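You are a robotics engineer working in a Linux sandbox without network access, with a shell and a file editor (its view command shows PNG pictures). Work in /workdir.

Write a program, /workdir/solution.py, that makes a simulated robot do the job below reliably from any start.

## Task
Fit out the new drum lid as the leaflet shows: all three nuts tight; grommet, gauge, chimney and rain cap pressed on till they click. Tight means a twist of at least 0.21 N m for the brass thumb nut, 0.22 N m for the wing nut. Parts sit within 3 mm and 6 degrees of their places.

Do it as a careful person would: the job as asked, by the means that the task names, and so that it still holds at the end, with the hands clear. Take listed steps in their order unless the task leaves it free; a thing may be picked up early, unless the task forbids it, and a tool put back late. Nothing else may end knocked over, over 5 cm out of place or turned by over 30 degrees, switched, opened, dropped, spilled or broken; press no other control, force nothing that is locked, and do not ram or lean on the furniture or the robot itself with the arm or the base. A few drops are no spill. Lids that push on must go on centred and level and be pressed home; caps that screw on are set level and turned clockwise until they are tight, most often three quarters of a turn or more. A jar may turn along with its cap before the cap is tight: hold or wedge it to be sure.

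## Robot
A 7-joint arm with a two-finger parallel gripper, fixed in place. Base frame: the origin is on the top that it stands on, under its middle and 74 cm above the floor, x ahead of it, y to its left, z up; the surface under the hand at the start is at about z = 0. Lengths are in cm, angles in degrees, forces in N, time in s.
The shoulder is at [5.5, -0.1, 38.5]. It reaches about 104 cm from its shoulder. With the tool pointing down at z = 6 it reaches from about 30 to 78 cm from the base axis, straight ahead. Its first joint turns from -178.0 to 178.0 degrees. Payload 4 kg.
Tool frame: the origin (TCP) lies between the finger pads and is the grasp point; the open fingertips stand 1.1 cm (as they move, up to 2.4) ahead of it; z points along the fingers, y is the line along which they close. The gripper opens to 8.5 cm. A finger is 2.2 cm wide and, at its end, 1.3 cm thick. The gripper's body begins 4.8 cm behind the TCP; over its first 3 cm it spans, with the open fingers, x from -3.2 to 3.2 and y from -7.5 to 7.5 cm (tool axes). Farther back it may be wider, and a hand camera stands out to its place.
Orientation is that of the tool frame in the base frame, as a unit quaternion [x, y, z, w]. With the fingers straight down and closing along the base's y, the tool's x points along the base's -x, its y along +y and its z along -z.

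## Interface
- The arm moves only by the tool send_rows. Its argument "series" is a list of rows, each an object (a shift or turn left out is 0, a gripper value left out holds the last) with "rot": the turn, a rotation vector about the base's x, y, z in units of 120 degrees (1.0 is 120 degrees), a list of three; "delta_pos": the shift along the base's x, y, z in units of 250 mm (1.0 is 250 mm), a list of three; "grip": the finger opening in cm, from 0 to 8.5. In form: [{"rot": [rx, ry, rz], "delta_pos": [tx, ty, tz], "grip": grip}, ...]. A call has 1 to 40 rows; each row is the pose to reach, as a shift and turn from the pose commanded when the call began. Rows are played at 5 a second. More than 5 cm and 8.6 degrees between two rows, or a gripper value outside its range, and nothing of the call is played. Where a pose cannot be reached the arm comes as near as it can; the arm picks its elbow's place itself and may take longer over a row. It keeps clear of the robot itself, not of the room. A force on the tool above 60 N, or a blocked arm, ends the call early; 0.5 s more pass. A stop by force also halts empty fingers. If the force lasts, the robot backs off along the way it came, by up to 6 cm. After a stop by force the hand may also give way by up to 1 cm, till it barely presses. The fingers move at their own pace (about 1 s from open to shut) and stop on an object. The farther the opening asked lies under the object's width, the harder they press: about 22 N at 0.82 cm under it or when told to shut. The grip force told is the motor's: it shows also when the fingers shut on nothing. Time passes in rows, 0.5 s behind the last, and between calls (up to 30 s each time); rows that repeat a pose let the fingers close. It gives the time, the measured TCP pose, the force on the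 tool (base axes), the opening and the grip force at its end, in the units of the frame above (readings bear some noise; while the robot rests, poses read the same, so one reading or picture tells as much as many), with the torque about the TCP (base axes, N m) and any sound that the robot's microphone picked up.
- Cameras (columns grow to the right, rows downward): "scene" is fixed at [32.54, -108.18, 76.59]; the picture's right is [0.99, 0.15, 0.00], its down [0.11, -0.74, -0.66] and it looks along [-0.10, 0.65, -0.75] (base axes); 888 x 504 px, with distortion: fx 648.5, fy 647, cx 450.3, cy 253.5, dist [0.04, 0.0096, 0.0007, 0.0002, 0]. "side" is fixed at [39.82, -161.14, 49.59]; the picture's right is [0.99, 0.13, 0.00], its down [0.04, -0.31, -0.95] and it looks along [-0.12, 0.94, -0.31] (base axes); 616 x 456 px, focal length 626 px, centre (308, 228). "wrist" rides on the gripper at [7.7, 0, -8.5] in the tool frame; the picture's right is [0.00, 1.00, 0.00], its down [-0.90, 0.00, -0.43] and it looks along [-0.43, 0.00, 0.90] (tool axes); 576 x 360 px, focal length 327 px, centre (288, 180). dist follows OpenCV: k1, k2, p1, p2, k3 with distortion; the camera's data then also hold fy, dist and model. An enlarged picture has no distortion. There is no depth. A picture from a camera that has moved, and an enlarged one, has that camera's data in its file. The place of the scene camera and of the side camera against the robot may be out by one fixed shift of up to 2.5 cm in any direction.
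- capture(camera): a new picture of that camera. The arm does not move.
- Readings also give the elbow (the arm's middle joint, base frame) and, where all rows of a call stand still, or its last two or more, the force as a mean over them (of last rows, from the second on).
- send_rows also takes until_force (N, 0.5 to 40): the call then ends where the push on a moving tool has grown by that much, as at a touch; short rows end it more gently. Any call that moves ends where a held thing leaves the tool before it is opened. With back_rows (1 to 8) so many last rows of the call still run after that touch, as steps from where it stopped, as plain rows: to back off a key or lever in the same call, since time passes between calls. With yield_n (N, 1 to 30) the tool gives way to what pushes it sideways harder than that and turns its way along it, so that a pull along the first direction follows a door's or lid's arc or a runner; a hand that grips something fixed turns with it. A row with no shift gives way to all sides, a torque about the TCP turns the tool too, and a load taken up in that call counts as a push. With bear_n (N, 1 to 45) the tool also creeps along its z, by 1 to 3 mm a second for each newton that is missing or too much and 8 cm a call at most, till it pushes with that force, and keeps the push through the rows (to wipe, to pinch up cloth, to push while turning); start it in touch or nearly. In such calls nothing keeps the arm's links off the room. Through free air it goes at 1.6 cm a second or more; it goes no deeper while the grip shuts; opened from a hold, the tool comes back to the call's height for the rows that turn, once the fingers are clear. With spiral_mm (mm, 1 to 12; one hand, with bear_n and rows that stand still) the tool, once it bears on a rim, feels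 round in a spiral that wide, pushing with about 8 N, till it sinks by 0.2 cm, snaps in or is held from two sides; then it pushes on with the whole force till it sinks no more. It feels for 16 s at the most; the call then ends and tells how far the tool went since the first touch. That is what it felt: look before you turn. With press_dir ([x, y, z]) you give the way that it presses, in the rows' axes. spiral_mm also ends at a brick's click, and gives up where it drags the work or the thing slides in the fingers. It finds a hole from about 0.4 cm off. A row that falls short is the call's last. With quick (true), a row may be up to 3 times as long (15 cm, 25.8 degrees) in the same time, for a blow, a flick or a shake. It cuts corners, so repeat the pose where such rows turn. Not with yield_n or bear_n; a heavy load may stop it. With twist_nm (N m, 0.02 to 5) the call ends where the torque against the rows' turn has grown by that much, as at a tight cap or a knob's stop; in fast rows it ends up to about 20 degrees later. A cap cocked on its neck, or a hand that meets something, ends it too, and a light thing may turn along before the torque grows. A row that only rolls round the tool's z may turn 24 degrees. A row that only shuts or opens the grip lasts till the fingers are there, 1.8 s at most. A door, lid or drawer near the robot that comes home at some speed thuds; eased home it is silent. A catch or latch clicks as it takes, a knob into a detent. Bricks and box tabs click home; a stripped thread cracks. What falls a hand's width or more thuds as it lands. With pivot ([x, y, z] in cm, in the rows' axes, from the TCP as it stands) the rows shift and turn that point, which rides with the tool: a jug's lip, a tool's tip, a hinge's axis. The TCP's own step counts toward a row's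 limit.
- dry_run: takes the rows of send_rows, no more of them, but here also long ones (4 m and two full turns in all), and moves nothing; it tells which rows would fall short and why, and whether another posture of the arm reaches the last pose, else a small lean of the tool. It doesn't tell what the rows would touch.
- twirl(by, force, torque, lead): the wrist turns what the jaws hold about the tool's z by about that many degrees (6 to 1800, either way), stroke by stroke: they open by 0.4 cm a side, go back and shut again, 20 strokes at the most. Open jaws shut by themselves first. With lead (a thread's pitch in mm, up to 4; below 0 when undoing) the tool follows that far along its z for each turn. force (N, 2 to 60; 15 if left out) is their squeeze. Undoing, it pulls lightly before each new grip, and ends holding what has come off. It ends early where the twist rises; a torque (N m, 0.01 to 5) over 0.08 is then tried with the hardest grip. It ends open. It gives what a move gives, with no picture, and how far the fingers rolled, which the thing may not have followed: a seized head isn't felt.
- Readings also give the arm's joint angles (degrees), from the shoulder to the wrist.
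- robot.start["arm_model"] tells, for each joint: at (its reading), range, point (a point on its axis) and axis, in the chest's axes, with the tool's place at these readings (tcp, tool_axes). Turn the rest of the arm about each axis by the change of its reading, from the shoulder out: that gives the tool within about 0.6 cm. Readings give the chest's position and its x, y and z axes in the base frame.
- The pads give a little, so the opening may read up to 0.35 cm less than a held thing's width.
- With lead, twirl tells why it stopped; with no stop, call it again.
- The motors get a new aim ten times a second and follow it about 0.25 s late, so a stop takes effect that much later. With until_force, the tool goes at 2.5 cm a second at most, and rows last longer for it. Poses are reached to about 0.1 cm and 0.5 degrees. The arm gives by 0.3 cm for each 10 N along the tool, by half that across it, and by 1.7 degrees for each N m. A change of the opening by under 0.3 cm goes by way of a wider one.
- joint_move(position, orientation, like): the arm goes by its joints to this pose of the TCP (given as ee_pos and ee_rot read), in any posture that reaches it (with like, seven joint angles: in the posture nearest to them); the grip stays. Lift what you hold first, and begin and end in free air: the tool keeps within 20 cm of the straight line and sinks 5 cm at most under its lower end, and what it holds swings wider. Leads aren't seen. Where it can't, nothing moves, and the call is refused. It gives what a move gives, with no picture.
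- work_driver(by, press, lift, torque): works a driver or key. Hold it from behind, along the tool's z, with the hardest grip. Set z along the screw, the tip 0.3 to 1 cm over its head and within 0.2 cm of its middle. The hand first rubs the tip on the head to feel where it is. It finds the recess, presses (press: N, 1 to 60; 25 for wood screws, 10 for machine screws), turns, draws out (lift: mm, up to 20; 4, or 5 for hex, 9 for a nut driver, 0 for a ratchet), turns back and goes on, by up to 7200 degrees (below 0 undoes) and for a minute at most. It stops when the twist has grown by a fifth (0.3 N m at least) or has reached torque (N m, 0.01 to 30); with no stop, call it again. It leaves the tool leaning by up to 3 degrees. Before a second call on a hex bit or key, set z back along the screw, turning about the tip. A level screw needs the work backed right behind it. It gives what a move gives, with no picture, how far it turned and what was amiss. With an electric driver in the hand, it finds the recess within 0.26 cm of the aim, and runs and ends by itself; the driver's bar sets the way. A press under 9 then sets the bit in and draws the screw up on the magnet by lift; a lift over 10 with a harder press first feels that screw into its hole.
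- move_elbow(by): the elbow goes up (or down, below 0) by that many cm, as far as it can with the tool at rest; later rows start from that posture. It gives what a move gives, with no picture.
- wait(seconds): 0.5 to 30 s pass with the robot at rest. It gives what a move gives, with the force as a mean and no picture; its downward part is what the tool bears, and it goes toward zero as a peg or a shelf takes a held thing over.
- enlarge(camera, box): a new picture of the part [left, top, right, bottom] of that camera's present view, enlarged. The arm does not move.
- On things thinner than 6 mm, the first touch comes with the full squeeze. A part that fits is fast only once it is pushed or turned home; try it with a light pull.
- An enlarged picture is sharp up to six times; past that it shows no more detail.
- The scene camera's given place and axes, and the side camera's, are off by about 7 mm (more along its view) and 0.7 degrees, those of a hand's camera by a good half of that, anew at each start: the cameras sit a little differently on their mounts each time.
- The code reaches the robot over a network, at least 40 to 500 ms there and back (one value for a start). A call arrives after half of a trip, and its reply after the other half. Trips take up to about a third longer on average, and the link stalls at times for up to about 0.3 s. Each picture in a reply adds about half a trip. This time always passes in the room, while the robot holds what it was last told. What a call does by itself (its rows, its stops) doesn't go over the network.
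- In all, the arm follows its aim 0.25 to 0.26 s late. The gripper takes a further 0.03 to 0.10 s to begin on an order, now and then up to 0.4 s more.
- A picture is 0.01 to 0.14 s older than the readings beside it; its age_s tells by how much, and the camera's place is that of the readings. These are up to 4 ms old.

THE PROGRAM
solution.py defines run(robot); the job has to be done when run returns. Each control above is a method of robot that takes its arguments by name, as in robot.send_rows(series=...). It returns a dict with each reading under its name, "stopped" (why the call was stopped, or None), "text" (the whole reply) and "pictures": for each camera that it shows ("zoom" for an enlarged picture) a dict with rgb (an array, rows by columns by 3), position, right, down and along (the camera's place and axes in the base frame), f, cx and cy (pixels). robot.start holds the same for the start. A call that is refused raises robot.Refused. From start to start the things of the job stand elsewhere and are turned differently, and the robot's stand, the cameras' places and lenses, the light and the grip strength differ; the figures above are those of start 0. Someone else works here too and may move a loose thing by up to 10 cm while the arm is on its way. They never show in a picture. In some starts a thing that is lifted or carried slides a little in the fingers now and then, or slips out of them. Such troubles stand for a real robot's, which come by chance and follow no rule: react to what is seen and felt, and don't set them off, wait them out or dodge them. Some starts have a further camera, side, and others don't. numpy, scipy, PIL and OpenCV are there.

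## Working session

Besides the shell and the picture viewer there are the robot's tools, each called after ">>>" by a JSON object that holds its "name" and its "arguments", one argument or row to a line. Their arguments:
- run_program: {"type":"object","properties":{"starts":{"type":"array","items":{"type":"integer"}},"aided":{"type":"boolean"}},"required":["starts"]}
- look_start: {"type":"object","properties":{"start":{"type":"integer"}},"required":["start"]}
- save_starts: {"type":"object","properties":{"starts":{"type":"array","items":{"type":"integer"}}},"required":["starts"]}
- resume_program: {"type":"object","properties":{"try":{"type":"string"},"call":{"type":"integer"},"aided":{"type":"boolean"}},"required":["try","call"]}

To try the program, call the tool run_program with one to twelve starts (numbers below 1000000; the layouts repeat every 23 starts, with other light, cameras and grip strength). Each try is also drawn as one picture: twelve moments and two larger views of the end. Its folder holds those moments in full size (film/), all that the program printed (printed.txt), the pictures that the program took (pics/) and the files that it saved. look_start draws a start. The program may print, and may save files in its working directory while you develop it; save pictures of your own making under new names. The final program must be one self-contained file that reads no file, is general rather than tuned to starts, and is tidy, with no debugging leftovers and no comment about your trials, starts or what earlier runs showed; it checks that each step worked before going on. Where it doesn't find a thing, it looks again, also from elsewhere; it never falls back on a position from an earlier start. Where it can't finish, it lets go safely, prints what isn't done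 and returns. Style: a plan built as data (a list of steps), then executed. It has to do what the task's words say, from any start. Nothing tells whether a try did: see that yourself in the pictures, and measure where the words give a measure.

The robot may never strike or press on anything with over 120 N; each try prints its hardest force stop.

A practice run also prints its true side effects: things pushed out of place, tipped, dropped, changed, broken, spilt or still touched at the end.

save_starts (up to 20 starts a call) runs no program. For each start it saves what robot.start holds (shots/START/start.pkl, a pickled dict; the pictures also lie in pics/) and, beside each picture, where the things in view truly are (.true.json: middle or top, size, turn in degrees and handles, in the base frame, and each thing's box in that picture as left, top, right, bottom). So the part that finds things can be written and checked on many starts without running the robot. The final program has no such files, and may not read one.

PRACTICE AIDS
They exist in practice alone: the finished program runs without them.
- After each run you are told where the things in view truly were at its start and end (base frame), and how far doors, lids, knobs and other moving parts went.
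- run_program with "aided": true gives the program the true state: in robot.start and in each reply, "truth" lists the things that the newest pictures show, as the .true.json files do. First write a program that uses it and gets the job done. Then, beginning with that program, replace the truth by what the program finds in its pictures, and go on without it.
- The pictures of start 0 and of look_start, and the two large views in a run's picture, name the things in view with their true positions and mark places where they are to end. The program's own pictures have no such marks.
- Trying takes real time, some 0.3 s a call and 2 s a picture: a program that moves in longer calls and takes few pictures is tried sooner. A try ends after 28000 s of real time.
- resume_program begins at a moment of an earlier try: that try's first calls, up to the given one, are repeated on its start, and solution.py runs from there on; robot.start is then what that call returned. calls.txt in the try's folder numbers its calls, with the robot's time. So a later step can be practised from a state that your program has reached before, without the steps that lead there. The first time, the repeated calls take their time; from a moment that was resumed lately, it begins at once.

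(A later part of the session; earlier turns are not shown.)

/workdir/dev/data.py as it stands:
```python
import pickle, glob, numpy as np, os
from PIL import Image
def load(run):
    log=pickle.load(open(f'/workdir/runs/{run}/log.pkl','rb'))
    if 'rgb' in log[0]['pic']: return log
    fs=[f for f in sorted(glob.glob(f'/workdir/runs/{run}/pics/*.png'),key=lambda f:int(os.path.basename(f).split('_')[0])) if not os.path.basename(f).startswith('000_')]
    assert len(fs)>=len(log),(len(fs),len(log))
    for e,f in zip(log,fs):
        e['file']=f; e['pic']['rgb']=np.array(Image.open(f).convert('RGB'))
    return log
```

```bash
cd /workdir/dev; cat p5_job.py
```

```text
# ------------------------------------------------------------------ the workbench

# How far behind the leaflet's middle the hand may go; beyond that is the wall.
WALL = 7.0
# Where in the picture a point is to show, as the tangents of its angles to the right and downwards.
CENTRED, CLOSE_UP, OVERVIEW = [(0, 0)], [(-0.2, 0), (0.2, 0)], [(-0.14, -0.12), (0.14, -0.12)]
PLAINEST_FIRST = [RAIN_CAP, BAR, DISC, GAUGE, GROMMET, THUMB_NUT, WASHER, CHIMNEY, WING_NUT, SPACER]


class Bench:
    """What is known of the things on the table, and the ways to look at them."""

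    def __init__(self, arm):
        self.arm, self.lid, self.board, self.leaflet = arm, None, None, None
        self.holders, self.loose, self.leaflet_margin = [], [], 2.0

    def bodies(self, but=None):
        return [self.lid, *(part for part in self.loose if part is not but and part.pose)]

    def scenery(self, but=None):
        return [*self.bodies(but), self.board, self.leaflet]

    def relief(self, but=None):
        margin = self.leaflet.at(self.leaflet.pose @ Pose([0, -self.leaflet_margin, 0]))
        return Relief([*self.scenery(but), *self.holders, margin])

    def ground(self):
        return Relief([Body(LID_BLANK, self.lid.pose), self.board])

    def fit(self, part, seat):
        """From now on the part belongs to the lid."""
        self.loose.remove(part)
        part.pose = Pose(seat, spin(part.pose.yaw - self.lid.pose.yaw))
        self.lid.fitted.append(part)

    def unfit(self):
        """The part fitted last is loose again."""
        part = self.lid.fitted.pop()
        part.pose = self.lid.pose @ part.pose
        self.loose.append(part)
        return part

    def near_wall(self, tool):
        return self.leaflet.pose.local(tool(hand_model(WIDE_OPEN)[1]))[:, 1].max() > WALL

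    def stances(self, point, distance, relief, spots, heading):
        """The handiest tool poses from which the camera sees the point at these spots of its picture."""
        options = []
        for yaw in range(-60, 61, 20):
            for lean in range(-25, 46, 5):
                axes = tool_axes(self.arm.azimuth(point) + heading + yaw, lean)
                poses = [Pose(point - axes @ self.arm.eye(np.array([*spot, 1]) * distance), axes) for spot in spots]
                cost = abs(yaw) / 40 + abs(lean - 12) / 30 + max(self.arm.strain(pose) for pose in poses)
                options.append((cost, poses))
        for cost, poses in sorted(options, key=lambda option: option[0]):
            if cost < np.inf and not any(relief.headroom(pose, WIDE_OPEN, self.arm.load) or self.near_wall(pose)
                                         for pose in poses):
                return poses
        if distance < 50:
            return self.stances(point, distance + 5, relief, spots, heading)
        raise NoRoom("there is no room to look from")

    def look(self, point, distance, spots, half=None, heading=0.0):
        """A view of the point for each of the spots, enlarged if half is given."""
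        relief, views = self.relief(), []
        poses = self.stances(point, distance, relief, spots, heading)
        for pose in sorted(poses, key=lambda pose: length(pose.place - self.arm.pose.place)):
            self.arm.travel(pose, relief, None if self.arm.holding else WIDE_OPEN)
            views.append(self.arm.picture(point, half) if half else self.arm.picture())
        return views

    def survey(self, shapes):
        """Get the lay of the table from the scene camera, then measure it with the hand camera."""
        scene = View(self.arm.robot.start["pictures"]["scene"], Camera())
        for _ in range(3):
            self.lid = scan(scene, LID_BLANK, [np.eye(3)], at_height(self.arm.pose.place, 0), 60, 0.5)[0]
            hint = self.lid.pose.place
            self.board = scan(scene, BOARD, upright_postures(BOARD), hint, 45, 0.5)[0]
            self.leaflet = scan(scene, LEAFLET, upright_postures(LEAFLET)[::2], hint, 45, 0.7)[0]
            if self.find_lid():
                break
            scene = View(self.arm.robot.capture(camera="scene")["pictures"]["scene"], Camera())
        else:
            raise Impasse("the lid was not found")
        views = self.calibrate()
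        for body in (self.board, self.leaflet):
            body.pose = body.pose.shifted(self.lid.pose.place - hint)
        overview = self.look(self.board.middle, 43, OVERVIEW)
        self.measure_leaflet(views + overview)
        self.take_stock(shapes, overview)

    def find_lid(self):
        """Look for the lid from well above where it is thought to be. Tells whether it was found."""
        centre = at_height(self.lid.pose.place, 0)
        view, = self.look(centre + UP * LID_TOP, 33, CENTRED)
        lid = Body(LID)
        lid.fitted = self.lid.fitted
        patch = Patch(view, LID.colour, centre + UP * LID_TOP, 32, 0.2)
        score, lid = ranked([patch.slide(lid.at(Pose(centre, spin(yaw))), 13) for yaw in range(0, 360, 3)])[0]
        if score > 0.4:
            self.lid = refine([view], lid, [1, 1, 0, 0, 0, 3], windows=(1.0, 0.6, 0.3, 0.2))[1]
        return score > 0.4

    def calibrate(self):
        """Learn the hand camera's seat and colour cast from views of the lid. Gives the views."""
        top = self.lid.pose(UP * LID_TOP)
        views = [self.look(top, distance, CENTRED, heading=heading)[0]
                 for heading, distance in ((0, 33), (-70, 33), (0, 21), (70, 33))]
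        self.lid = refine(views, self.lid, [1, 1, 0.03, 0, 0, 3], mount_leeway=[0.5] * 6,
                          windows=(1.0, 0.7, 0.5, 0.3, 0.2, 0.12, 0.1))[1]
        paint = views[0].project(self.lid.pose(ring(11.5, LID_TOP)[:, :3]))
        grey = np.median(sample(views[0].image, paint[None])[0], axis=0)
        self.arm.camera.cast = (grey / grey.mean()).astype(np.float32)
        return views

    def measure_leaflet(self, views):
        """Fit the leaflet's edges; if that succeeds, the hand may go closer to it."""
        guesses = [self.leaflet.at(self.leaflet.pose @ Pose([x, y, 0], spin(yaw)))
                   for x, y, yaw in product((-3, 0, 3), (-2, 0, 2), (-3, 3))]
        quality, leaflet = ranked([refine(views, guess, [2, 2, 0, 0, 0, 4], windows=(2.0, 1.4, 1.0, 0.6, 0.3, 0.2))
                                   for guess in guesses])[0]
        if quality > CONVINCING:
            self.leaflet, self.leaflet_margin = leaflet, 0.4

    def take_stock(self, shapes, views):
        """Find the board and the parts on it, with a closer look for any part that is not plain to see."""
        board = scan(views[0], BOARD, upright_postures(BOARD), self.board.pose.place, 8, 0.3)[0]
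        self.board = refine(views, board, [1, 1, 0, 0, 0, 3], windows=(1.0, 0.6, 0.3, 0.15))[1]
        for shape in sorted(shapes, key=PLAINEST_FIRST.index):
            finds = seek(views, shape, upright_postures(shape), self.board.pose(UP * 1.5), 20,
                         self.ground(), self.bodies(), 5)
            quality, part = finds[0]
            if quality < BEYOND_DOUBT:
                part = Body(shape)
                with suppress(Impasse):
                    self.locate(part, promising(finds))
            self.loose.append(part)
            if part.pose and shape in HOLDERS and part.pose.place[2] > 0.8 and part.pose.tilt < 10:
                self.holders.append(Body(HOLDERS[shape], part.pose.levelled(part.middle)))

    def follow_lid(self, views, others=()):
        """Bring the lid's pose up to date. Tells whether the views bear it out."""
        quality, lid = refine(views, self.lid, [0.4, 0.4, 0, 0, 0, 2], others,
                              windows=(0.6, 0.4, 0.25, 0.15, 0.1, 0.07))
        if quality > 0.35:
            self.lid = lid
        return quality > 0.35

    def examine(self, guess, others, heading):
        """Fit a guess to close views, trying other postures if in doubt. Gives the quality, the body and the views."""
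        shape, ground = guess.shape, self.ground()
        views = self.look(guess.middle, max(22.0, 1.8 * shape.size), CLOSE_UP, 0.6 * shape.size + 1.5, heading)
        quality, found = recognise(views, guess, others)
        if quality < BEYOND_DOUBT:
            foot = at_height(guess.middle, guess.lowest[2])
            grain = max(0.06, 0.015 * shape.size)
            guesses = scan(views[0], shape, any_postures(shape), foot, 2.0, grain, known=others)
            rival = pin_down(views, guesses, ground, others, grain, 6, 6)[0][1]
            quality, found = ranked([(quality, found), recognise(views, rival, others)])[0]
        if shape.reversible and found.pose.axes[:, 2] @ guess.pose.axes[:, 2] < 0:
            found.pose = found.overturned()
        taken = any(length(found.middle - other.middle) < 1.0 for other in others[1:])
        return 0.0 if taken or ground.buries(found) else quality, found, views

    def inspect(self, part, guess):
        """Look closely at a guess, if need be from more sides. If it is the part, note its pose and give the views."""
        for heading in (0, 70, -70):
            quality, guess, views = self.examine(guess, self.bodies(but=part), heading)
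            if quality > CONVINCING:
                skin = guess.skin()
                sunk = (self.ground().height(skin) - skin[:, 2])[skin[:, 2] < guess.lowest[2] + 0.1]
                part.pose = guess.pose.raised(sunk[sunk < 0.35].max(initial=0.0))
                return views
            if quality < CONVINCING - 0.1:
                break
        return None

    def locate(self, part, guesses=(), hunches=()):
        """Measure where the part is; if it is not where it was, seek it. Gives close views."""
        last = part.middle if part.pose else self.board.middle
        if part.pose and part.lowest[2] < self.relief(but=part).height(last, 1) + 1.5:
            guesses = [part.at(part.pose)]
        for guess in chain(guesses, self.search(part, last, [part.at(pose) for pose in hunches])):
            with suppress(NoRoom):
                views = self.inspect(part, guess)
                if views:
                    return views
        raise Impasse("the part was not found")

    def search(self, part, last, hunches):
        """Look around where the part was last, then in ever wider circles. Yields guesses that deserve a close look."""
        part.pose, ground = None, self.ground()
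        middle = (self.lid.middle + self.board.middle) / 2
        places = sorted([self.lid.middle, middle, self.board.middle], key=lambda place: length(place - last))
        outskirts = self.leaflet.pose.local([at_height(place, 0) for place in around(28, range(0, 360, 45), middle)])
        outskirts[:, 1] = np.minimum(outskirts[:, 1], -10.0)
        places += sorted(self.leaflet.pose(outskirts), key=lambda place: length(place - last))
        for place, distance, radius in [(last, 34, 14), *((place, 40, 17) for place in places)]:
            centre, finds = at_height(place, ground.height(place)), []
            with suppress(NoRoom):
                finds = seek(self.look(centre, distance, OVERVIEW), part.shape, any_postures(part.shape), centre,
                             radius, ground, self.scenery(), 6, hunches)
            yield from promising(finds)
            if place is last and hunches and length((hunches[-1].middle - last)[:2]) < radius:
                yield hunches[-1]


# ------------------------------------------------------------------ grasps

@dataclass(frozen=True)
class Grip:
    """Where the pads take a part: its width there, the height on its axis, and how far the tips may go past that."""
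    width: float
    height: float
    depth: float
    cost: float = 0.0
    headings: tuple = ()


GRIPS = {
    SPACER: [Grip(1.8, 1.4, 0.3), Grip(1.8, 2.0, 0.3, 2.0)],
    BAR: [Grip(2.6, 0.8, 0.6, 0.0, (0, 180))],
    THUMB_NUT: [Grip(2.85, 0.95, 0.6)],
    DISC: [Grip(7.4, 0.15, 0.35)],
    WASHER: [Grip(2.2, 0.2, 0.35)],
    WING_NUT: [Grip(1.45, 0.8, 0.6, 0.0, (0, 180)), Grip(3.8, 1.45, 0.7, 1.0, (90, 270))],
    GROMMET: [Grip(2.6, 1.4, 0.4), Grip(2.6, 1.65, 0.3, 2.0)],
    GAUGE: [Grip(4.6, 5.5, 0.7), Grip(0.36, 2.8, 0.6, 2.0)],
    CHIMNEY: [Grip(4.4, 5.0, 1.2), Grip(4.4, 2.5, 1.2, 4.0)],
    RAIN_CAP: [Grip(5.6, 2.3, 1.5)],
}
# The tilts at which a part may be let go: it stays so, or it falls upright.
RESTING_TILTS = {SPACER: (0, 25, 90), BAR: (0, 45, 90), THUMB_NUT: (0, 30, 90), DISC: (0, 35, 68), WASHER: (0, 40),
                 WING_NUT: (0, 20, 32, 90), GROMMET: (49, 90), GAUGE: (66, 90), CHIMNEY: (0, 20, 90),
                 RAIN_CAP: (0, 30, 90)}
LEANS = [0, *(sign * lean for lean in (4, 8, 12, 16, 20, 25, *range(30, 180, 6)) for sign in (-1, 1)), 180]
STEEPEST_SLANT = 52
GAPE = 1.4


@dataclass
class Grasp:
    """A way to take a part that lies at a pose: hand is the tool's pose in the part's frame.

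    A pinch takes the part anyhow, only to move it to where there is more room.
    """
    pose: Pose
    hand: Pose
    grip: Grip
    cost: float
    pinch: bool
    shallow: bool = False

    @property
    def opening(self):
        return min(self.grip.width + GAPE, WIDE_OPEN)

    def variants(self):
        """The same grasp going more or less deep, with the middle of the pads or with their sides."""
        return [replace(self, hand=self.hand @ Pose([slide, 0, self.grip.depth * share]),
                        cost=self.cost + 3 * (1 - share) + 3 * abs(slide) + 25 * (self.pinch and bite < 0.2),
                        shallow=share < 1 and bite < 0.3)
                for slide in (0.0, -0.75, 0.75) for share in (1.0, 0.7, 0.4, 0.15)
                for bite in [self.grip.depth * share]]


def slant(axes):
    return math.degrees(math.acos(min(1.0, max(-1.0, -axes[2, 2]))))


class Planner:
    """Chooses how to take a part so that it can also be put where it is wanted."""

    def __init__(self, bench, part, tried):
        self.arm, self.bench, self.part, self.tried = bench.arm, bench, part, tried
        self.relief, self.emptied, self.efforts = bench.relief(), bench.relief(but=part), {}
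        self.grasps = sorted([*self.square_grasps(), *self.pinches()], key=lambda grasp: grasp.cost)

    def grasp(self, pose, anchor, axes, grip, cost, pinch=False):
        """A grasp with the fingertips at the anchor. Each earlier attempt with the fingers there adds to its cost."""
        hand = Pose(anchor - axes[:, 2] * fingertip(grip.width), axes)
        tool = pose @ hand
        repeats = sum(length(tool.place - other.place) < 2.5 and abs(tool.axes[:, 1] @ other.axes[:, 1]) > 0.9
                      for other in self.tried)
        cost += grip.cost + self.arm.strain(tool) + slant(tool.axes) / 15 + 3 * repeats
        return Grasp(pose, hand, grip, cost, pinch)

    def square_grasps(self):
        """Grasps across the part's axis, in which the pads line it up."""
        shape, poses = self.part.shape, [self.part.pose]
        if self.part.reversible:
            poses.append(self.part.overturned())
        for pose, grip in product(poses, GRIPS[shape]):
            level = bearing(pose.axes[2]) if 2 < pose.tilt < 178 else 0.0
            for heading, lean in product(grip.headings or level + np.arange(0, 360, 15), LEANS):
                axes = tool_axes(heading, lean)
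                slope = abs(pose.axes[2] @ axes[:, 1])
                if slant(pose.axes @ axes) < STEEPEST_SLANT and slope < 0.45:
                    yield self.grasp(pose, UP * grip.height, axes, grip, 5 * slope)

    def pinches(self):
        """Grasps from all sides; best are those in which the pads meet the part opposite each other."""
        pose, skin = self.part.pose, self.part.skin()
        first = bearing(pose.axes[:, 0 if self.part.shape is BAR else 2])
        for heading in first + np.arange(0, 360, 22.5):
            frame = Pose(self.part.middle, spin(heading))
            band = frame.local(skin)
            band = band[abs(band[:, 0]) < 1.1]
            ends = [band[side * band[:, 1] > (side * band[:, 1]).max() - 0.05].mean(axis=0) for side in (-1, 1)]
            skew, width, _ = abs(ends[1] - ends[0])
            anchor = pose.local(frame(at_height(np.mean(ends, axis=0), min(end[2] for end in ends))))
            grip = Grip(width, 0.0, min(0.4 * np.ptp(band[:, 2]), 1.2), 6.0)
            for lean in range(-48, 49, 8) if width < WIDE_OPEN - 1.2 and skew < 0.6 * width else ():
                yield self.grasp(pose, anchor, pose.axes.T @ tool_axes(heading, lean), grip, 30 * skew / width, True)

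    def effort(self, grasp, pose, relief, slack=0.0):
        """What it costs to have the hand on the part at this pose and to rise from there; infinite if it cannot be.

        The fingers may land up to slack too early, where the part can fall the rest of the way,
        and as a last resort a little earlier still.
        """
        tool = pose @ grasp.hand
        key = (relief, slack, grasp.opening, *np.rint(50 * np.append(tool.place, tool.axes)))
        if key not in self.efforts:
            fingers, bulk = np.minimum(relief.clearances(tool, grasp.opening),
                                       self.emptied.clearances(tool, grasp.grip.width)) + 0.05
            self.efforts[key] = np.inf
            if fingers > -slack - 0.3 and bulk > -min(slack, 0.3):
                rise = self.emptied.headroom(tool, grasp.opening, grasp.hand.local(self.part.shape.specks))
                strain = max(self.arm.strain(tool), self.arm.strain(tool.raised(rise + 1.0)))
                self.efforts[key] = strain + 4 * max(0.0, -0.3 - fingers) + 120 * (fingers < -slack)
        return self.efforts[key]

    def best(self, targets, slack, limit):
        """The cheapest pair of a grasp and one of the (extra cost, pose) targets offered for it, or None."""
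        best = None
        for approach in self.grasps:
            offers = []
            for extra, pose in targets(approach) if approach.cost < limit else ():
                steepness = slant(pose.axes @ approach.hand.axes)
                if steepness < STEEPEST_SLANT:
                    turning = length((pose.axes - approach.pose.axes).ravel())
                    offers.append((extra + steepness / 15 + 0.53 * turning, pose))
            for grasp in approach.variants() if offers else ():
                for extra, pose in offers:
                    cost = grasp.cost + extra
                    if cost < limit:
                        cost += self.effort(grasp, grasp.pose, self.relief) / 2
                    if cost < limit:
                        cost += self.effort(grasp, pose, self.emptied, slack)
                    if cost < limit:
                        best, limit = (grasp, pose), cost
        return best

    def direct(self, goal, turns, slack, limit):
        """Straight to the goal, turned about its axis by one of the (extra cost, angle) turns."""
        targets = [(extra, goal.spun(angle)) for extra, angle in turns]
        return self.best(lambda grasp: () if grasp.pinch else targets, slack, limit)

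    def free_spots(self):
        """The spots of the board with the most room around them."""
        grid = self.bench.board.pose([(x, y, 1.0) for x in range(-11, 12) for y in range(-13, 14)])
        spots = []
        for room, spot in ranked(zip(self.relief.room(grid), grid)):
            if room > self.part.shape.size / 2 + 0.6 and all(length(spot - other) > 3.5 for other in spots):
                spots.append(spot)
        return spots[:5]

    def stations(self):
        """Where the part may be put down and which way its top may point, with the cost of a steep grasp from there."""
        if self.part.shape is BAR:
            return [(0.0, holder.pose.place, holder.pose.yaw + side)
                    for holder in self.bench.holders if holder.shape is HOLDERS[BAR] for side in range(0, 360, 90)]
        stations = []
        for spot, side in product(self.free_spots(), range(90, 271, 45)):
            top = self.arm.azimuth(spot) + side
            axes = tool_axes(top + 180, 45)
            tool = Pose(spot + UP * 1.3 - 2.2 * axes[:, 2], axes)
            blocked = min(self.emptied.clearances(tool, min(self.part.shape.size + GAPE, 6.0))) < 0
            stations.append((8.0 if blocked else min(self.arm.strain(tool), 8.0), spot, top))
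        return stations

    @cached_property
    def layover(self):
        """To a free spot on the board, as upright as can be and else so that it is easy to take again."""
        shape, stations = self.part.shape, self.stations()

        def targets(grasp):
            jaws = grasp.hand.axes[:, 1]
            hinge = bearing(jaws if abs(jaws[2]) < 0.2 else np.cross(grasp.pose.axes[2], UP))
            tilted = [pitch(sign * tilt) @ spin(90 - hinge) for tilt in RESTING_TILTS[shape] for sign in (-1, 1)]
            for axes in [grasp.pose.axes, *tilted]:
                tilt = Pose(axes=axes).tilt
                facing = bearing(axes[:, 2] if 5 < tilt < 175 else -(axes @ grasp.hand.axes)[:, 0])
                for cost, spot, top in stations if slant(axes @ grasp.hand.axes) < STEEPEST_SLANT else ():
                    yield tilt / 4 + cost * (tilt > 45), resting(shape, spin(top - facing) @ axes, spot).pose
        return self.best(targets, 1.0, np.inf)
```

```bash
cd /workdir/dev; cat p6_plan.py; cat devtail.py
```

```text
# ------------------------------------------------------------------ the work

@dataclass(frozen=True)
class Step:
    """One step of the leaflet. Heights are those of the part's foot in the lid's frame."""
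    name: str
    shape: Shape
    spot: tuple
    mouth: float             # where the part first meets its stud or hole
    seat: float              # where it ends
    fastening: str = ""      # "screw", "press" (while held), "push" (after letting go) or none
    period: int = 0          # if given, the part is lined up with the lid to a multiple of this angle
    stacked: bool = False    # it goes onto the pressed-in part of the step before

    @property
    def entered(self):
        """A part that is less than this far above its seat has found the way in."""
        return 0.75 * (self.mouth - self.seat)


PLAN = [
    Step("first spacer", SPACER, LONG_STUDS[0], 9.9, 4.5),
    Step("second spacer", SPACER, LONG_STUDS[1], 9.9, 4.5),
    Step("handle bar", BAR, (0.0, 0.0), 9.9, 6.9, period=180),
    Step("first thumb nut", THUMB_NUT, LONG_STUDS[0], 9.9, 8.5, "screw"),
    Step("second thumb nut", THUMB_NUT, LONG_STUDS[1], 9.9, 8.5, "screw"),
    Step("damper disc", DISC, SHORT_STUD, 6.9, 4.5, period=360),
    Step("washer", WASHER, SHORT_STUD, 6.9, 4.8),
    Step("wing nut", WING_NUT, SHORT_STUD, 6.9, 5.2, "screw"),
    Step("grommet", GROMMET, GAUGE_HOLE, 4.5, 3.7, "press"),
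    Step("gauge", GAUGE, GAUGE_HOLE, 5.7, 1.5, "press", stacked=True),
    Step("chimney", CHIMNEY, COLLAR, 5.93, 4.5, "press"),
    Step("rain cap", RAIN_CAP, COLLAR, 11.5, 10.3, "push", stacked=True),
]
TIGHT = 0.3
# How far above its seat the fingertips take a nut to turn it.
TURNING_HEIGHT = {THUMB_NUT: 0.45, WING_NUT: 0.78}
# Sideways offsets at which the way in is felt for, one after the other.
PROBES = [(0, 0), (0, 0), *around(0.13, [0, 180, 90, 270]), *around(0.25, range(30, 390, 60))]


class Fitter:
    """Carries out the steps of the plan."""

    def __init__(self, robot):
        self.arm = Arm(robot)
        self.bench = Bench(self.arm)
        self.held, self.picks = None, []

    def goal(self, step):
        return self.bench.lid.pose @ Pose([*step.spot, step.seat])

    def height_left(self, part, step):
        """How far the part is above its seat; infinite unless it sits squarely over it."""
        offset = self.goal(step).inverse() @ part.pose
        if part.reversible and offset.tilt > 90:
            offset = offset.flipped(part.shape.high[2])
        square = offset.tilt < 5 and (not step.period or abs(wrap(offset.yaw, step.period)) < 3)
        return abs(offset.place[2]) if square and length(offset.place[:2]) < 0.5 else np.inf

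    def carry_out(self, step):
        """Look at the part and do what it needs next, till it is seen on its seat and is fast.

        Gives False if something is wrong with the part under it, so that the step before has to be done again.
        """
        arm, bench, tight, pushes = self.arm, self.bench, False, 0
        part = min((part for part in bench.loose if part.shape is step.shape),
                   key=lambda part: length(part.middle - bench.lid.middle) if part.pose else np.inf)
        arm.clicks, self.picks = 0, []
        for _ in range(12):
            try:
                views = bench.locate(part, hunches=[self.goal(step), self.goal(step).raised(step.entered)])
                left = self.height_left(part, step)
                if left < 0.3 and (tight if step.fastening == "screw" else arm.clicked or not step.fastening):
                    bench.fit(part, [*step.spot, step.seat])
                    return True
                if step.stacked and (arm.clicks < 0 or pushes == 2):
                    if length((part.middle - self.goal(step).place)[:2]) > part.shape.size:
                        self.take_back(overturned=arm.clicks == 0)
                        return False
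                    self.lay_over(part, views)
                elif left < step.entered and step.fastening == "screw":
                    tight = self.tighten(part, step)
                elif left < step.entered and step.fastening == "push":
                    self.push(part)
                    pushes += left < 0.3
                else:
                    self.transfer(part, step, views)
            except Trouble as trouble:
                print(f"{step.name}: {trouble}; trying again")
                self.back_off()
        raise Impasse(f"too many attempts at the {step.name} failed")

    def take_back(self, overturned):
        """The part fitted last has to be fitted again. Its ends may look alike, though only one takes the next part."""
        part = self.bench.unfit()
        if overturned:
            part.pose, part.reversible = part.overturned(), False

    def transfer(self, part, step, views):
        """Take the part to its place, or lay it down for a better grasp."""
        planner = Planner(self.bench, part, self.picks)
        turns = [(6.0 if angle and part.shape is GAUGE else 0.0, angle) for angle in range(0, 360, step.period or 15)]
        slack = 0.0 if step.fastening == "press" else max(0.3, (step.mouth - step.seat) / 2)
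        choice = planner.direct(self.goal(step), turns, slack, 12 + 6 * len(self.picks))
        if not choice and planner.layover:
            self.lay_over(part, views, planner)
            return
        grasp, target = self.require(choice or planner.direct(self.goal(step), turns, slack, np.inf))
        self.pick(part, grasp, views, planner)
        if not step.stacked:
            self.arm.clicks = 0
        self.insert(step, self.goal(step).inverse() @ target, planner.emptied)
        if step.fastening == "press":
            self.press()
        self.let_go()
        if step.fastening == "push":
            part.pose = target.raised(0.2)

    def lay_over(self, part, views, planner=None):
        """Put the part down on a free spot of the board, as upright as can be."""
        planner = planner or Planner(self.bench, part, self.picks)
        grasp, target = self.require(planner.layover)
        self.pick(part, grasp, views, planner)
        self.set_down(target @ grasp.hand)

    @staticmethod
    def require(choice):
        if not choice:
            raise Impasse("a part lies where the hand cannot take it")
        return choice

    def pick(self, part, grasp, views, planner):
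        """Check once more from just above that the part is there, take it and draw it clear."""
        arm, part.pose = self.arm, grasp.pose
        tool = part.pose @ grasp.hand
        self.picks.append(tool)
        arm.travel(tool.raised(planner.relief.headroom(tool, grasp.opening)), planner.relief, grasp.opening)
        near, others = arm.picture(part.middle, 0.6 * part.shape.size + 1.0), self.bench.bodies(but=part)
        if refine([near], part, [0.1, 0.1, 0.1, 0, 0, 0], others)[0] < 0.25:
            raise Trouble("the part is no longer where it was")
        leeway = [0.2, 0.2, 0.2, 0, 0, 2 if part.shape.period else 0]
        part.pose = refine([*views, near], part, leeway, others, part.pose.axes, (0.2, 0.12, 0.08, 0.06))[1].pose
        tool = part.pose @ grasp.hand
        self.reach_down(tool, grasp)
        self.picks[-1] = arm.pose
        arm.grip(0.0)
        if abs(arm.opening - grasp.grip.width) > (0.35 * grasp.grip.width if grasp.pinch else 0.45):
            arm.grip(grasp.opening)
            raise Trouble("the fingers missed the part")
        held = grasp.hand.inverse().shifted(tool.local(self.picks[-1].place) * [-1, 0, -1])
        self.held = part, held
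        arm.hold(held(part.shape.specks))
        self.draw_clear(arm.aim.raised(planner.emptied.headroom(arm.aim, grasp.opening, arm.load)))

    def reach_down(self, tool, grasp):
        """Lower the open fingers round the part. For a shallow grasp they feel for the surface under it."""
        arm, advance = self.arm, fingertip(grasp.grip.width) - fingertip(grasp.opening)
        lowest = tool.raised(-0.3 - advance) if grasp.shallow else tool
        arm.move(Pose(at_height(tool.place, arm.aim.place[2]), tool.axes))
        if arm.feel(tool.raised(0.5), 0.5, 5.0) or arm.feel(lowest, 0.12, 2.5):
            if arm.pose.place[2] > tool.place[2] + 0.45:
                raise Trouble("the fingers met something on the way down")
            arm.move(arm.aim.raised(0.03 - advance * tool.axes[2, 2]))
        elif grasp.shallow:
            arm.move(tool)

    def draw_clear(self, clear):
        """Lift the held part; if it clings, ease it from side to side."""
        arm = self.arm
        for side in (0.5, -0.5, None):
            if not arm.feel(clear, 0.5, 8.0):
                return
            if side:
                start = arm.aim
                arm.feel(start @ Pose([0, side, 0]), 0.1, 4.0)
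                arm.move(start)
        self.let_go()
        raise Trouble("the part is stuck")

    def check_hold(self, view):
        """Measure how the part sits between the pads: as expected, unless another pose fits clearly better."""
        part, held = self.held
        tool, others = self.arm.pose, [self.bench.lid]
        expected = part.at(tool @ held)
        quality, body = refine([view], expected, [0.05, 0.03, 0.05, 0.3, 0.7, 0.3], others, tool.axes,
                               (0.15, 0.1, 0.06))
        shifted = [expected.pose.turned(tool.axes[:, 1] * angle, tool(UP * 1.5)).shifted(-UP * drop)
                   for angle in (0, -8, 8, -18, 18) for drop in (0.0, 0.35, 0.7, 1.1)]
        rival, other = ranked([refine([view], part.at(pose), [0.3, 0.05, 0.3, 0.5, 6, 0.5], others, tool.axes)
                               for pose in shifted])[0]
        if rival > 1.25 * quality:
            body = other
        self.held = part, tool.inverse() @ body.pose
        return body

    def insert(self, step, target, relief):
        """Line the part up over its place, feel for the way in and lower it."""
        arm, bench, rise = self.arm, self.bench, step.mouth - step.seat
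        for probe in PROBES:
            part, held = self.held
            hover = (self.goal(step) @ target).raised(rise + 2.5) @ held.inverse()
            if length(arm.aim.place - hover.place) > 4.0:
                arm.travel(hover, relief)
            else:
                arm.move(hover, 1.0)
            near = arm.picture((arm.pose @ held)(UP * (part.shape.high[2] - 2.5) / 2), 0.5 * part.shape.size + 2.0)
            if not bench.follow_lid([arm.picture(), near], [self.check_hold(near)]):
                if not bench.find_lid():
                    raise Trouble("the lid is no longer where it was")
                relief = bench.relief(but=part)
                continue
            seated = (self.goal(step) @ target @ self.held[1].inverse()).shifted(at_height(probe, 0))
            arm.settle(seated.raised(rise + 0.35))
            if step.fastening == "push":
                # The chimney gives at a slight push from the side, so the cap is only started on it.
                arm.feel(seated.raised(rise - 0.15), 0.1, 1.2)
                return
            if self.sink(seated, rise) < step.entered:
                return
        raise Trouble("the part would not go on")

    def sink(self, seated, rise):
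        """Lower the hand, giving way to sideways forces, till it gets no farther. Gives the height left."""
        arm, seat, level = self.arm, seated.place[2], np.inf
        for depth, pace in ((rise - 0.8, 0.1), (0.5, 0.3), (-0.3, 0.1)):
            while arm.aim.place[2] > seat + depth + 0.1 and not arm.clicked:
                if not arm.feel(Pose(at_height(seated.place, seat + depth), seated.axes), pace, 4.0) or arm.clicked:
                    break
                if arm.pose.place[2] > level - 0.08:
                    return arm.pose.place[2] - seat
                level, pace = arm.pose.place[2], 0.1
                seated = Pose(arm.pose.place + 0.02 * arm.force(), seated.axes)
        return arm.pose.place[2] - seat

    def press(self):
        """Press the held part home, no harder than it takes. Failing a click, it has to stand a light pull."""
        arm = self.arm
        for force in (8.0, 14.0, 22.0):
            if not arm.clicked:
                arm.feel(arm.aim.raised(-2.0), 0.1, force)
        if not arm.clicked and arm.feel(arm.aim.raised(0.6), 0.1, 6.0):
            arm.clicks = 1

    def push(self, part):
        """Push a part home with the closed fingertips on the middle of its top."""
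        arm, relief, top = self.arm, self.bench.relief(), part.pose(UP * part.shape.high[2])
        postures = [tool_axes(arm.azimuth(top) + yaw, lean) for yaw in range(-90, 91, 30) for lean in range(-16, 17, 4)]
        tool = min((Pose(top - axes[:, 2] * fingertip(0.0), axes) for axes in postures),
                   key=lambda pose: arm.strain(pose) + slant(pose.axes) / 8)
        arm.travel(tool.raised(relief.headroom(tool, 0.0)), relief, 0.0)
        arm.settle(tool.raised(0.6))
        for force in (1.5, 1.5, 3.0, 6.0, 10.0):
            if not arm.clicked:
                arm.feel(tool.raised(-0.8), 0.08, force)
        arm.move(arm.aim.raised(2.0), 1.0)

    def let_go(self):
        """Open the fingers just enough and draw them back."""
        (part, held), self.held = self.held, None
        part.pose = self.arm.pose @ held
        self.arm.grip(self.arm.opening + GAPE)
        self.arm.move(self.arm.aim @ Pose(-2.0 * UP), 1.0)

    def set_down(self, tool):
        """Put the held part down with the hand at about this pose."""
        relief = self.bench.relief(but=self.held[0])
        self.arm.travel(tool.raised(relief.headroom(tool, self.arm.opening, self.arm.load)), relief)
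        if not self.arm.feel(tool.raised(0.5), 0.4, 4.0):
            self.arm.feel(tool.raised(-1.0), 0.1, 2.5)
        self.let_go()

    def back_off(self):
        """After trouble, put a part that is still held back where it came from, or else straight down."""
        arm = self.arm
        with suppress(Trouble):
            if arm.holding:
                self.set_down(self.picks[-1])
        with suppress(Trouble):
            if arm.holding:
                arm.feel(Pose(at_height(arm.aim.place, 0), arm.aim.axes), 0.3, 3.0)
        with suppress(Trouble):
            if self.held:
                self.let_go()

    def tighten(self, nut, step):
        """Turn a nut down its stud in half turns. Tells whether it got tight."""
        arm, width, opening = self.arm, GRIPS[nut.shape][0].width, 2 * nut.shape.high[0] + 1.1
        place = at_height(nut.pose.place, self.goal(step).place[2] + TURNING_HEIGHT[nut.shape] + fingertip(width))
        end = arm.azimuth(place) - 100
        sweep = 20 + (nut.pose.yaw - end - 20) % 180 if nut.shape.period else 180
        arm.travel(Pose(place + UP * 3.5, tool_axes(end + sweep)), self.bench.relief(), opening)
        if arm.feel(Pose(place, arm.aim.axes), 0.3, 4.0):
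            raise Trouble("the fingers met something on the way down")
        for _ in range(18):
            arm.grip(0.0)
            if abs(arm.opening - width) > 0.6:
                arm.grip(opening)
                raise Trouble("the fingers missed the nut")
            arm.move(arm.aim.raised(-0.1))
            tight = arm.twist(sweep, 20.0, 0.12) and self.draw_up()
            arm.grip(opening)
            if tight:
                nut.pose = Pose(at_height(place, self.goal(step).place[2]), spin(bearing(arm.pose.axes[:, 0])))
                return True
            past = wrap(bearing(arm.aim.axes[:, 0]) - end - 90) + 90
            sweep = 20 + (past - 20) % 180
            if sweep > past + 90:
                arm.twist(-180.0, 22.0)
            arm.settle(Pose(place, tool_axes(end + sweep)))
        return False

    def draw_up(self):
        """Turn on little by little till the twist reads tight. Tells whether it did."""
        for _ in range(24):
            self.arm.twist(2.0, 2.0)
            if self.arm.torque >= TIGHT:
                return True
        return False


def run(robot):
    fitter, done, setbacks = Fitter(robot), 0, 0
    try:
        fitter.bench.survey([step.shape for step in PLAN])
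        while done < len(PLAN):
            if fitter.carry_out(PLAN[done]):
                done += 1
            else:
                done, setbacks = done - 1, setbacks + 1
                print(f"{PLAN[done].name}: does not sit right; fitting it again")
            if setbacks > 3:
                raise Impasse("a part will not sit right")
    except (Trouble, Impasse) as reason:
        print(f"Stopped: {reason}. Not done: {', '.join(step.name for step in PLAN[done:])}.")
    with suppress(Trouble):
        fitter.arm.move(fitter.arm.aim.raised(6.0))


# ---- development only
import pickle as _pickle, time as _time, traceback as _tb
np.set_printoptions(suppress=True, precision=2, linewidth=200)
_T = None
def _log(*a): print(*a, file=_T, flush=True)
def _keep(b): return (b.pose.place, b.pose.axes)
def _d(b): return f"{b.pose.place} tilt {b.pose.tilt:.1f} yaw {b.pose.yaw:.1f}" if b is not None and b.pose else None
_NAMES = {SPACER:'spacer',BAR:'handle',THUMB_NUT:'thumb',DISC:'disc',WASHER:'washer',WING_NUT:'wing',GROMMET:'grommet',GAUGE:'gauge',CHIMNEY:'chimney',RAIN_CAP:'cap',LID:'new drum lid',BOARD:'board'}
class _Rec:
    def __init__(s, robot): s._r = robot; s.start = robot.start; s.Refused = robot.Refused; s.last = robot.start; s.log = []; s.truth = []; s.n = 0
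    def __getattr__(s, name):
        def call(**kw):
            s.n += 1
            r = getattr(s._r, name)(**kw)
            if 'ee_pos' in r:
                s.last = r
                _log('   ', s.n, name[:4], len(kw.get('series', [])), *[f'{k[:5]}={v}' for k, v in kw.items() if k != 'series'], 't', r['t'], r['ee_pos'], 'F', r.get('mean force', r['ft_force']), r['wrist_torque'], 'g', r['grip_width'], r['finger_force'], [round(j) for j in r['joint angles']], r.get('heard', ''), (r['stopped'] or '').replace('stopped in ', '').replace('the force on the tool changed', 'FORCE')[:40], *[k for k in r if 'reach' in k])
            for cam, pic in r.get('pictures', {}).items():
                s.truth = r.get('truth') or []
                s.log.append(dict(tag=_tag[0], n=s.n, cam=kw.get('camera'), pic={k: v for k, v in pic.items() if k != 'rgb'}, p=s.last['ee_pos'], q=s.last['ee_rot'], grip=s.last['grip_width'], truth=r.get('truth'), t=s.last['t']))
                _log('   ', s.n, 'picture', len(s.log) - 1, cam)
                _pickle.dump(s.log, open('log.pkl', 'wb'))
            return r
        return call
_tag = ['']; _R = [None]; _F = [None]
def _truth(b):
    T = [t for t in _R[0].truth if _NAMES.get(b.shape, '?') in t['name']]
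    if not T or not b.pose: return ''
    t = min(T, key=lambda t: length(np.array(t['centre']) - b.middle))
    return f"| true-est {np.array(t['centre']) - b.middle} tilt {t.get('tilt')} yaw {t.get('yaw')}"
def _wrap(owner, name, after):
    f = getattr(owner, name) if owner else globals()[name]
    def g(*a, **k):
        t0 = _time.process_time(); r = f(*a, **k); m = after(r, *a, **k)
        if m: _log(name, m, f'[{_time.process_time() - t0:.1f}s]')
        return r
    setattr(owner, name, g) if owner else globals().__setitem__(name, g)
_depth = [0]
_pd = pin_down
def pin_down(*a, **k):
    _depth[0] += 1; t0 = _time.process_time(); r = _pd(*a, **k); _depth[0] -= 1
    _log('pin_down', _NAMES[r[0][1].shape], *[f'{q:.2f} {b.middle.round(1)} t{b.pose.tilt:.0f};' for q, b in r[:3]], _truth(r[0][1]), f'[{_time.process_time() - t0:.1f}s]'); return r
_wrap(None, 'scan', lambda r, *a, **k: f'{len(a[2])} postures')
_rf = refine
def refine(views, body, leeway, *a, **k):
    r = _rf(views, body, leeway, *a, **k)
    if body.shape is LID or list(leeway[:3]) in ([0.1] * 3, [0.2] * 3, [0.05, 0.03, 0.05]):
        _log('refine', _NAMES[body.shape], leeway[:3], f'q {r[0]:.2f} moved {r[1].pose.place - body.pose.place} {rotvec_of(r[1].pose.axes @ body.pose.axes.T)}', _d(r[1]), _truth(r[1]))
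    return r
_wrap(Planner, 'best', lambda r, *a, **k: f'{"pinch" if r[0].pinch else "square"} lean {slant(r[0].hand.axes):.0f} slants {slant((r[0].pose @ r[0].hand).axes):.0f}/{slant((r[1] @ r[0].hand).axes):.0f} w {r[0].grip.width:.2f} hand {r[0].hand.place} cost {r[0].cost:.2f} pick {np.array(a[0].arm.posture(r[0].pose @ r[0].hand))} place {np.array(a[0].arm.posture(r[1] @ r[0].hand))} target {r[1].place} tilt {r[1].tilt:.0f} yaw {r[1].yaw:.0f}' if r else 'none')
_wrap(Bench, 'measure_leaflet', lambda r, s, v: f'{_d(s.leaflet)} margin {s.leaflet_margin}')
_wrap(Fitter, 'check_hold', lambda r, s, v: f'held {s.held[1].place} {_d(r)} {_truth(r)}')
_wrap(Fitter, 'sink', lambda r, s, b, i: f'left {r:.2f} of {i:.2f}')
_wrap(Bench, 'calibrate', lambda r, s: f'mount {s.arm.camera.mount} cast {s.arm.camera.cast}')
_FITS = []
def _note(r, views, guess, others):
    _FITS.append(dict(pic=len(_R[0].log) - 1, key=_NAMES[guess.shape], guess=_keep(guess), fit=_keep(r[1]), q=r[0], tag=_tag[0])); _pickle.dump(_FITS, open('fits.pkl', 'wb'))
    return f'{_NAMES[r[1].shape]} q {r[0]:.2f} {_d(r[1])} {_truth(r[1])}'
_wrap(None, 'recognise', _note)
_fi = Fitter.__init__
def _init(s, robot): _fi(s, robot); _F[0] = s
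Fitter.__init__ = _init
def _stepper(f):
    def g(s, step):
        _tag[0] = step.name; _log('=====', step.name, 't', _R[0].last['t'], 'call', _R[0].n)
        _pickle.dump(dict(n=_R[0].n, mount=s.arm.camera.mount, cast=s.arm.camera.cast, lid=(s.bench.lid.pose.place, s.bench.lid.pose.axes), board=(s.bench.board.pose.place, s.bench.board.pose.axes)), open('state.pkl', 'wb'))
        if any(w in step.name for w in _SKIP): return True
        _drops[0] = _DROPS
        try: return f(s, step)
        except Impasse as e:
            if not _DROPS: raise
            print('FAILED', step.name, e)
            for grp in (PLAN[:5], PLAN[5:8], PLAN[8:10], PLAN[10:]):
                if step in grp: _SKIP.extend(x.name for x in grp)
            return True
    return g
Fitter.carry_out = _stepper(Fitter.carry_out)
_DROPS = 0; _drops = [0]; _fuse = [None]; _rng = [None]
_fo = Arm.follow
def _follow(s, poses, grip=None, **limit):
    if not s.holding: _fuse[0] = None
    elif _drops[0]:
        if _rng[0] is None: _rng[0] = np.random.default_rng(int(abs(s.robot.start['ee_pos'][0]) * 1000) + _SEED)
        if _fuse[0] is None: _fuse[0] = int(_rng[0].integers(3, 25))
        if _fuse[0] < len(poses):
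            k = max(_fuse[0] - 1, 0); _drops[0] -= 1
            rows = [{"delta_pos": ((p.place - s.aim.place) / 25).tolist(), "rot": (rotvec_of(p.axes @ s.aim.axes.T) / 120).tolist(), **({'grip': min(8.5, s.opening + 0.7)} if i >= k else {})} for i, p in enumerate((poses + [poses[-1]] * 2)[:k + 3])]
            s.holding = False; s.act('send_rows', series=rows); s.load = NO_LOAD; _log('DROP at', s.pose.place)
            raise Trouble('dropped on purpose')
        _fuse[0] -= len(poses)
    return _fo(s, poses, grip, **limit)
Arm.follow = _follow; _SEED = 0
_wrap(Fitter, 'draw_up', lambda r, s: f'{r} torque {s.arm.torque:.2f}')
_print = print
def print(*a, **k):
    _print(*a, **k)
    if 'file' not in k: _print('PRINT', *a, file=_T, flush=True)
_run = run
def run(robot):
    global _T
    _T = open('trace.txt', 'w'); _R[0] = _Rec(robot)
    try: _run(_R[0])
    except Exception: print(_tb.format_exc()[-900:])
    print('end t', _R[0].last['t'], 'calls', _R[0].n, 'cpu', round(_time.process_time()))
```

```bash
cd /workdir/dev; cat lib.py; cat t45.py; cat t46.py; cat t43.py; ls ../runs; ls ../runs/*023* | head -30
```

```text
import sys, time, pickle
for f in ('p1_geometry','p2_shapes','p3_vision','p4_arm','p5_job','p6_plan'): exec(compile(open(f'/workdir/dev/{f}.py').read(),f,'exec'))
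from data import load
from mont import mont
np.set_printoptions(suppress=True,precision=2,linewidth=170)
def mkview(e,cam): return View(e['pic'],cam,(Pose(e['p'],Rotation.from_quat(e['q']).as_matrix()),e['grip']) if e.get('cam','wrist')=='wrist' else None)
def draw(v,bodies,others=(),k=2,crop=None):
    im=cv2.resize(v.image,None,fx=k,fy=k,interpolation=cv2.INTER_CUBIC).clip(0,255).astype(np.uint8)
    for b in bodies:
        P,_=b.outline(v.pose.place,others); P=P[v.shows(P)]
        for u in (v.project(P)+.5)*k-.5: cv2.circle(im,tuple(int(x) for x in np.round(u*16)),14,(0,255,0),-1,cv2.LINE_AA,4)
    if crop is not None:
        c=(v.project(bodies[0].middle)*k).astype(int); h=int(crop/v.pixel_size(bodies[0].middle)*k)
        im=cv2.resize(cv2.getRectSubPix(im,(2*h,2*h),tuple(map(float,c))),(400,400),interpolation=cv2.INTER_AREA)
    return im
def tru(e,name): return [t for t in e['truth'] or [] if name in t['name']]
SH=dict(spacer=SPACER,handle=BAR,thumb=THUMB_NUT,disc=DISC,washer=WASHER,wing=WING_NUT,grommet=GROMMET,gauge=GAUGE,chimney=CHIMNEY,cap=RAIN_CAP)
def calibrated(s):
    M=pickle.load(open('/tmp/M.pkl','rb')); cam=Camera(); cam.mount=M[s][0].copy(); L=load(f'010_start{s}'); lid=Body(LID,Pose(*M[s][1:]))
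    v=mkview([e for e in L if e['tag']=='lid'][0],cam); P=lid.pose(ring(11.5,4.5)[:,:3]); c=np.median(sample(v.image,v.project(P)[None])[0],axis=0); cam.cast=(c/c.mean()).astype(np.float32)
    return L,cam,lid
def state(run):
    S=pickle.load(open(f'/workdir/runs/{run}/state.pkl','rb')); cam=Camera(); cam.mount,cam.cast=S['mount'],S['cast']
    return load(run),cam,Body(LID,Pose(*S['lid'])),Body(BOARD,Pose(*S['board']))
def tbody(t,shape):
    b=Body(shape,Pose(axes=spin(t['yaw']))); b.pose=b.pose.shifted(np.array(t['centre'])-b.middle); return b
def world(run,e,target):
    """lid with fitted parts and loose parts (from the truth of the run's pictures up to e), without the target step's part"""
    L,cam,lid,board=state(run); names=[s.name for s in PLAN]; k=names.index(target)
    T=tru(e,'drum lid')
    for s in PLAN[:k]: lid.fitted.append(Body(s.shape,Pose([*s.spot,s.seat])))
    home={'spacer':[(31.8,-57.3,2.2)],'handle':[(28.6,-63.3,2.8)],'thumb':[(36.4,-61.9,1.8),(41,-66.5,1.8)],'disc':[(36.1,-49.5,2.9)],'washer':[(42.4,-55.9,2.2)],'wing':[(37.5,-72.1,2.1)],'grommet':[(48.1,-60.8,2.4)],'gauge':[(53.7,-55.2,4.5)],'chimney':[(41.4,-42.8,4.5)],'cap':[(47.4,-48.8,3.0)]}
    loose=[]
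    for s in PLAN[k+1:]:
        key=[n for n in SH if SH[n] is s.shape][0]; loose.append(tbody(dict(centre=home[key].pop(),yaw=-45),s.shape))
    return L,cam,lid,board,loose
def pairs():
    for d in pickle.load(open('/workdir/dev/pairs.pkl','rb')):
        cam=Camera(); cam.mount,cam.cast=d['mount'].copy(),d['cast']
        for e in d['views']: e['pic']['rgb']=cv2.imdecode(e['pic']['rgb'],1)
        yield d,[mkview(e,cam) for e in d['views']],Body(SH[d['key']],Pose(*d['fit']))
from lib import *
import re,glob,os
def vec(s): return np.array(s.split(),float)
for f in sorted(glob.glob('/workdir/runs/02[23]_start*/trace.txt')):
    prev=None; seen=0; pics=[]; run=f.split('/')[3]; L=None
    for l in open(f):
        if l.startswith('====='): seen=0
        m=re.match(r'\s+\d+ picture (\d+) zoom',l)
        if m: pic=int(m[1])
        m=re.match(r'refine (\w+) \[0.05, 0.03, 0.05\] q ([\d.]+) moved \[([^]]*)\] \[[^]]*\] \[([^]]*)\] tilt ([\d.]+) yaw ([-\d.]+).*true-est \[([^]]*)\] tilt (\w+)',l)
        if m and float(m[2])<.42 and seen<1 and float(m[8])<100:
            seen+=1
            if L is None: L,cam,lid,board=state(run)
            v=mkview(L[pic],cam); tool=v.hand[0]; e=Body(SH[m[1]],Pose(vec(m[4])-vec(m[3]),spin(float(m[6])))); true=e.middle+vec(m[3])+vec(m[7])
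            q,b=refine([v],e,[0.05,0.03,0.05,0.3,0.7,0.3],[lid],tool.axes,(.15,.1,.06))
            sh=[e.pose.turned(tool.axes[:,1]*a,tool(UP*1.5)).shifted(-UP*d) for a in (0,-8,8,-18,18) for d in (0,.35,.7,1.1)]
            r,o=ranked([refine([v],e.at(p),[0.3,0.05,0.3,0.5,6,0.5],[lid],tool.axes) for p in sh])[0]
            print(run,m[1],f'q {q:.2f} err {length(true-b.middle):.2f} | rival {r:.2f} err {length(true-o.middle):.2f} t{o.pose.tilt:.0f} | true tilt {m[8]}','RIVAL' if r>1.25*q else '',flush=True)
from lib import *
import re,glob,os
def vec(s): return np.array(s.split(),float)
ims=[]
for f in sorted(glob.glob('/workdir/runs/023_start7[46]/trace.txt')):
    prev=None; seen=0; pics=[]; run=f.split('/')[3]; L=None
    for l in open(f):
        if l.startswith('====='): seen=0
        m=re.match(r'\s+\d+ picture (\d+) zoom',l)
        if m: pic=int(m[1])
        m=re.match(r'refine (\w+) \[0.05, 0.03, 0.05\] q ([\d.]+) moved \[([^]]*)\] \[[^]]*\] \[([^]]*)\] tilt ([\d.]+) yaw ([-\d.]+).*true-est \[([^]]*)\] tilt (\w+)',l)
        if m and float(m[2])<.42 and seen<1 and float(m[8])<100:
            seen+=1
            if L is None: L,cam,lid,board=state(run)
            v=mkview(L[pic],cam); tool=v.hand[0]; e=Body(SH[m[1]],Pose(vec(m[4])-vec(m[3]),spin(float(m[6])))); true=e.middle+vec(m[3])+vec(m[7])
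            q,b=refine([v],e,[0.05,0.03,0.05,0.3,0.7,0.3],[lid],tool.axes,(.15,.1,.06))
            sh=[e.pose.turned(tool.axes[:,1]*a,tool(UP*1.5)).shifted(-UP*d) for a in (0,-8,8,-18,18) for d in (0,.35,.7,1.1)]
            r,o=ranked([refine([v],e.at(p),[0.3,0.05,0.3,0.5,6,0.5],[lid],tool.axes) for p in sh])[0]
            print(run,m[1],f'q {q:.2f} err {length(true-b.middle):.2f} | rival {r:.2f} err {length(true-o.middle):.2f} t{o.pose.tilt:.0f} | true tilt {m[8]}','RIVAL' if r>1.25*q else '',flush=True)
            ims+=[draw(v,[x],[lid],k=3,crop=2.6) for x in (b,o)]+[draw(v,[b.at(b.pose.shifted(true-b.middle))],[lid],k=3,crop=2.6)]
mont(ims,'/tmp/a.png',3,1)
from mock import *
import re,glob
M=R.start['arm_model']; chest=np.array(R.start['chest position']); arm=Arm(R())
def fk(j):
    T=Pose()
    P=[]
    for a,p,ax,at in zip(j,M['point'],M['axis'],M['at']):
        P.append(T(p)); T=T@Pose().turned(np.array(ax)*(a-at),np.array(p,float))
    return Pose(T(M['tcp'])+chest,T.axes@Rotation.from_quat(R.start['ee_rot']).as_matrix()),np.array(P)+chest
rows=[]
for f in sorted(glob.glob('/workdir/runs/02[0123]_start*/trace.txt')):
    last=None
    for l in open(f):
        m=re.search(r'\[(-?\d+), (-?\d+), (-?\d+), (-?\d+), (-?\d+), (-?\d+), (-?\d+)\]',l)
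        if not m: continue
        j=np.array(m.groups(),float)
        if last is not None and abs(j-last).max()<6: continue
        last=j; tool,P=fk(j); sh,el,wr=P[1],P[3],P[5]; w=unit(wr-sh); side=unit(np.cross(UP,w)); up=np.cross(w,side)
        sw=np.degrees(np.arctan2((el-sh)@side,(el-sh)@up)); span,tw,bend,roll=arm.posture(tool)
        rows.append((sw,np.degrees(np.arcsin(tool.axes[:,2]@side)),bend,tw,span,(el[:2]-[44.4,-21.4])@[.707,.707],j[5],bearing(w),el[2],roll))
A=np.array(rows); np.save('/tmp/elb.npy',A); print(len(A))
print('elbow y >0:'); print(A[A[:,5]>-2][:40].round(0))
for lo in range(-50,50,10):
    k=(A[:,1]>=lo)&(A[:,1]<lo+10)&(A[:,4]<48)
    if k.any(): print('side lean',lo,k.sum(),'swing pct',np.percentile(A[k,0],[0,5,50,95,100]).round(0),'y max',A[k,5].max().round(0))
001_start0
003_start0
004_start0
005_start0
006_start0
007_start0
008_start23
009_start23
010_start1
010_start2
010_start3
010_start4
010_start5
010_start6
010_start7
010_start8
011_start2
011_start4
011_start7
012_start4
013_start3
013_start4
013_start7
014_start0
015_start0
016_start0
017_start0
018_start0
019_start0
019_start1
019_start11
019_start2
019_start3
019_start4
019_start5
019_start6
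019_start7
019_start8
019_start9
020_start0
020_start1
020_start11
020_start2
020_start23
020_start3
020_start4
020_start5
020_start6
020_start7
020_start8
020_start9
021_start0
021_start1
021_start2
021_start3
021_start4
021_start5
021_start6
021_start7
022_start46
022_start47
022_start48
022_start49
022_start50
022_start51
022_start52
022_start53
022_start54
022_start55
022_start57
022_start73
023_start69
023_start70
023_start71
023_start72
023_start74
023_start75
023_start76
023_start77
023_start78
023_start80
../runs/023_start69:
calls.txt
film
film.png
fits.pkl
log.pkl
pics
printed.txt
solution.py
state.pkl
trace.txt

../runs/023_start70:
calls.txt
film
film.png
fits.pkl
log.pkl
pics
printed.txt
solution.py
state.pkl
trace.txt

../runs/023_start71:
calls.txt
film
film.png
fits.pkl
log.pkl
```

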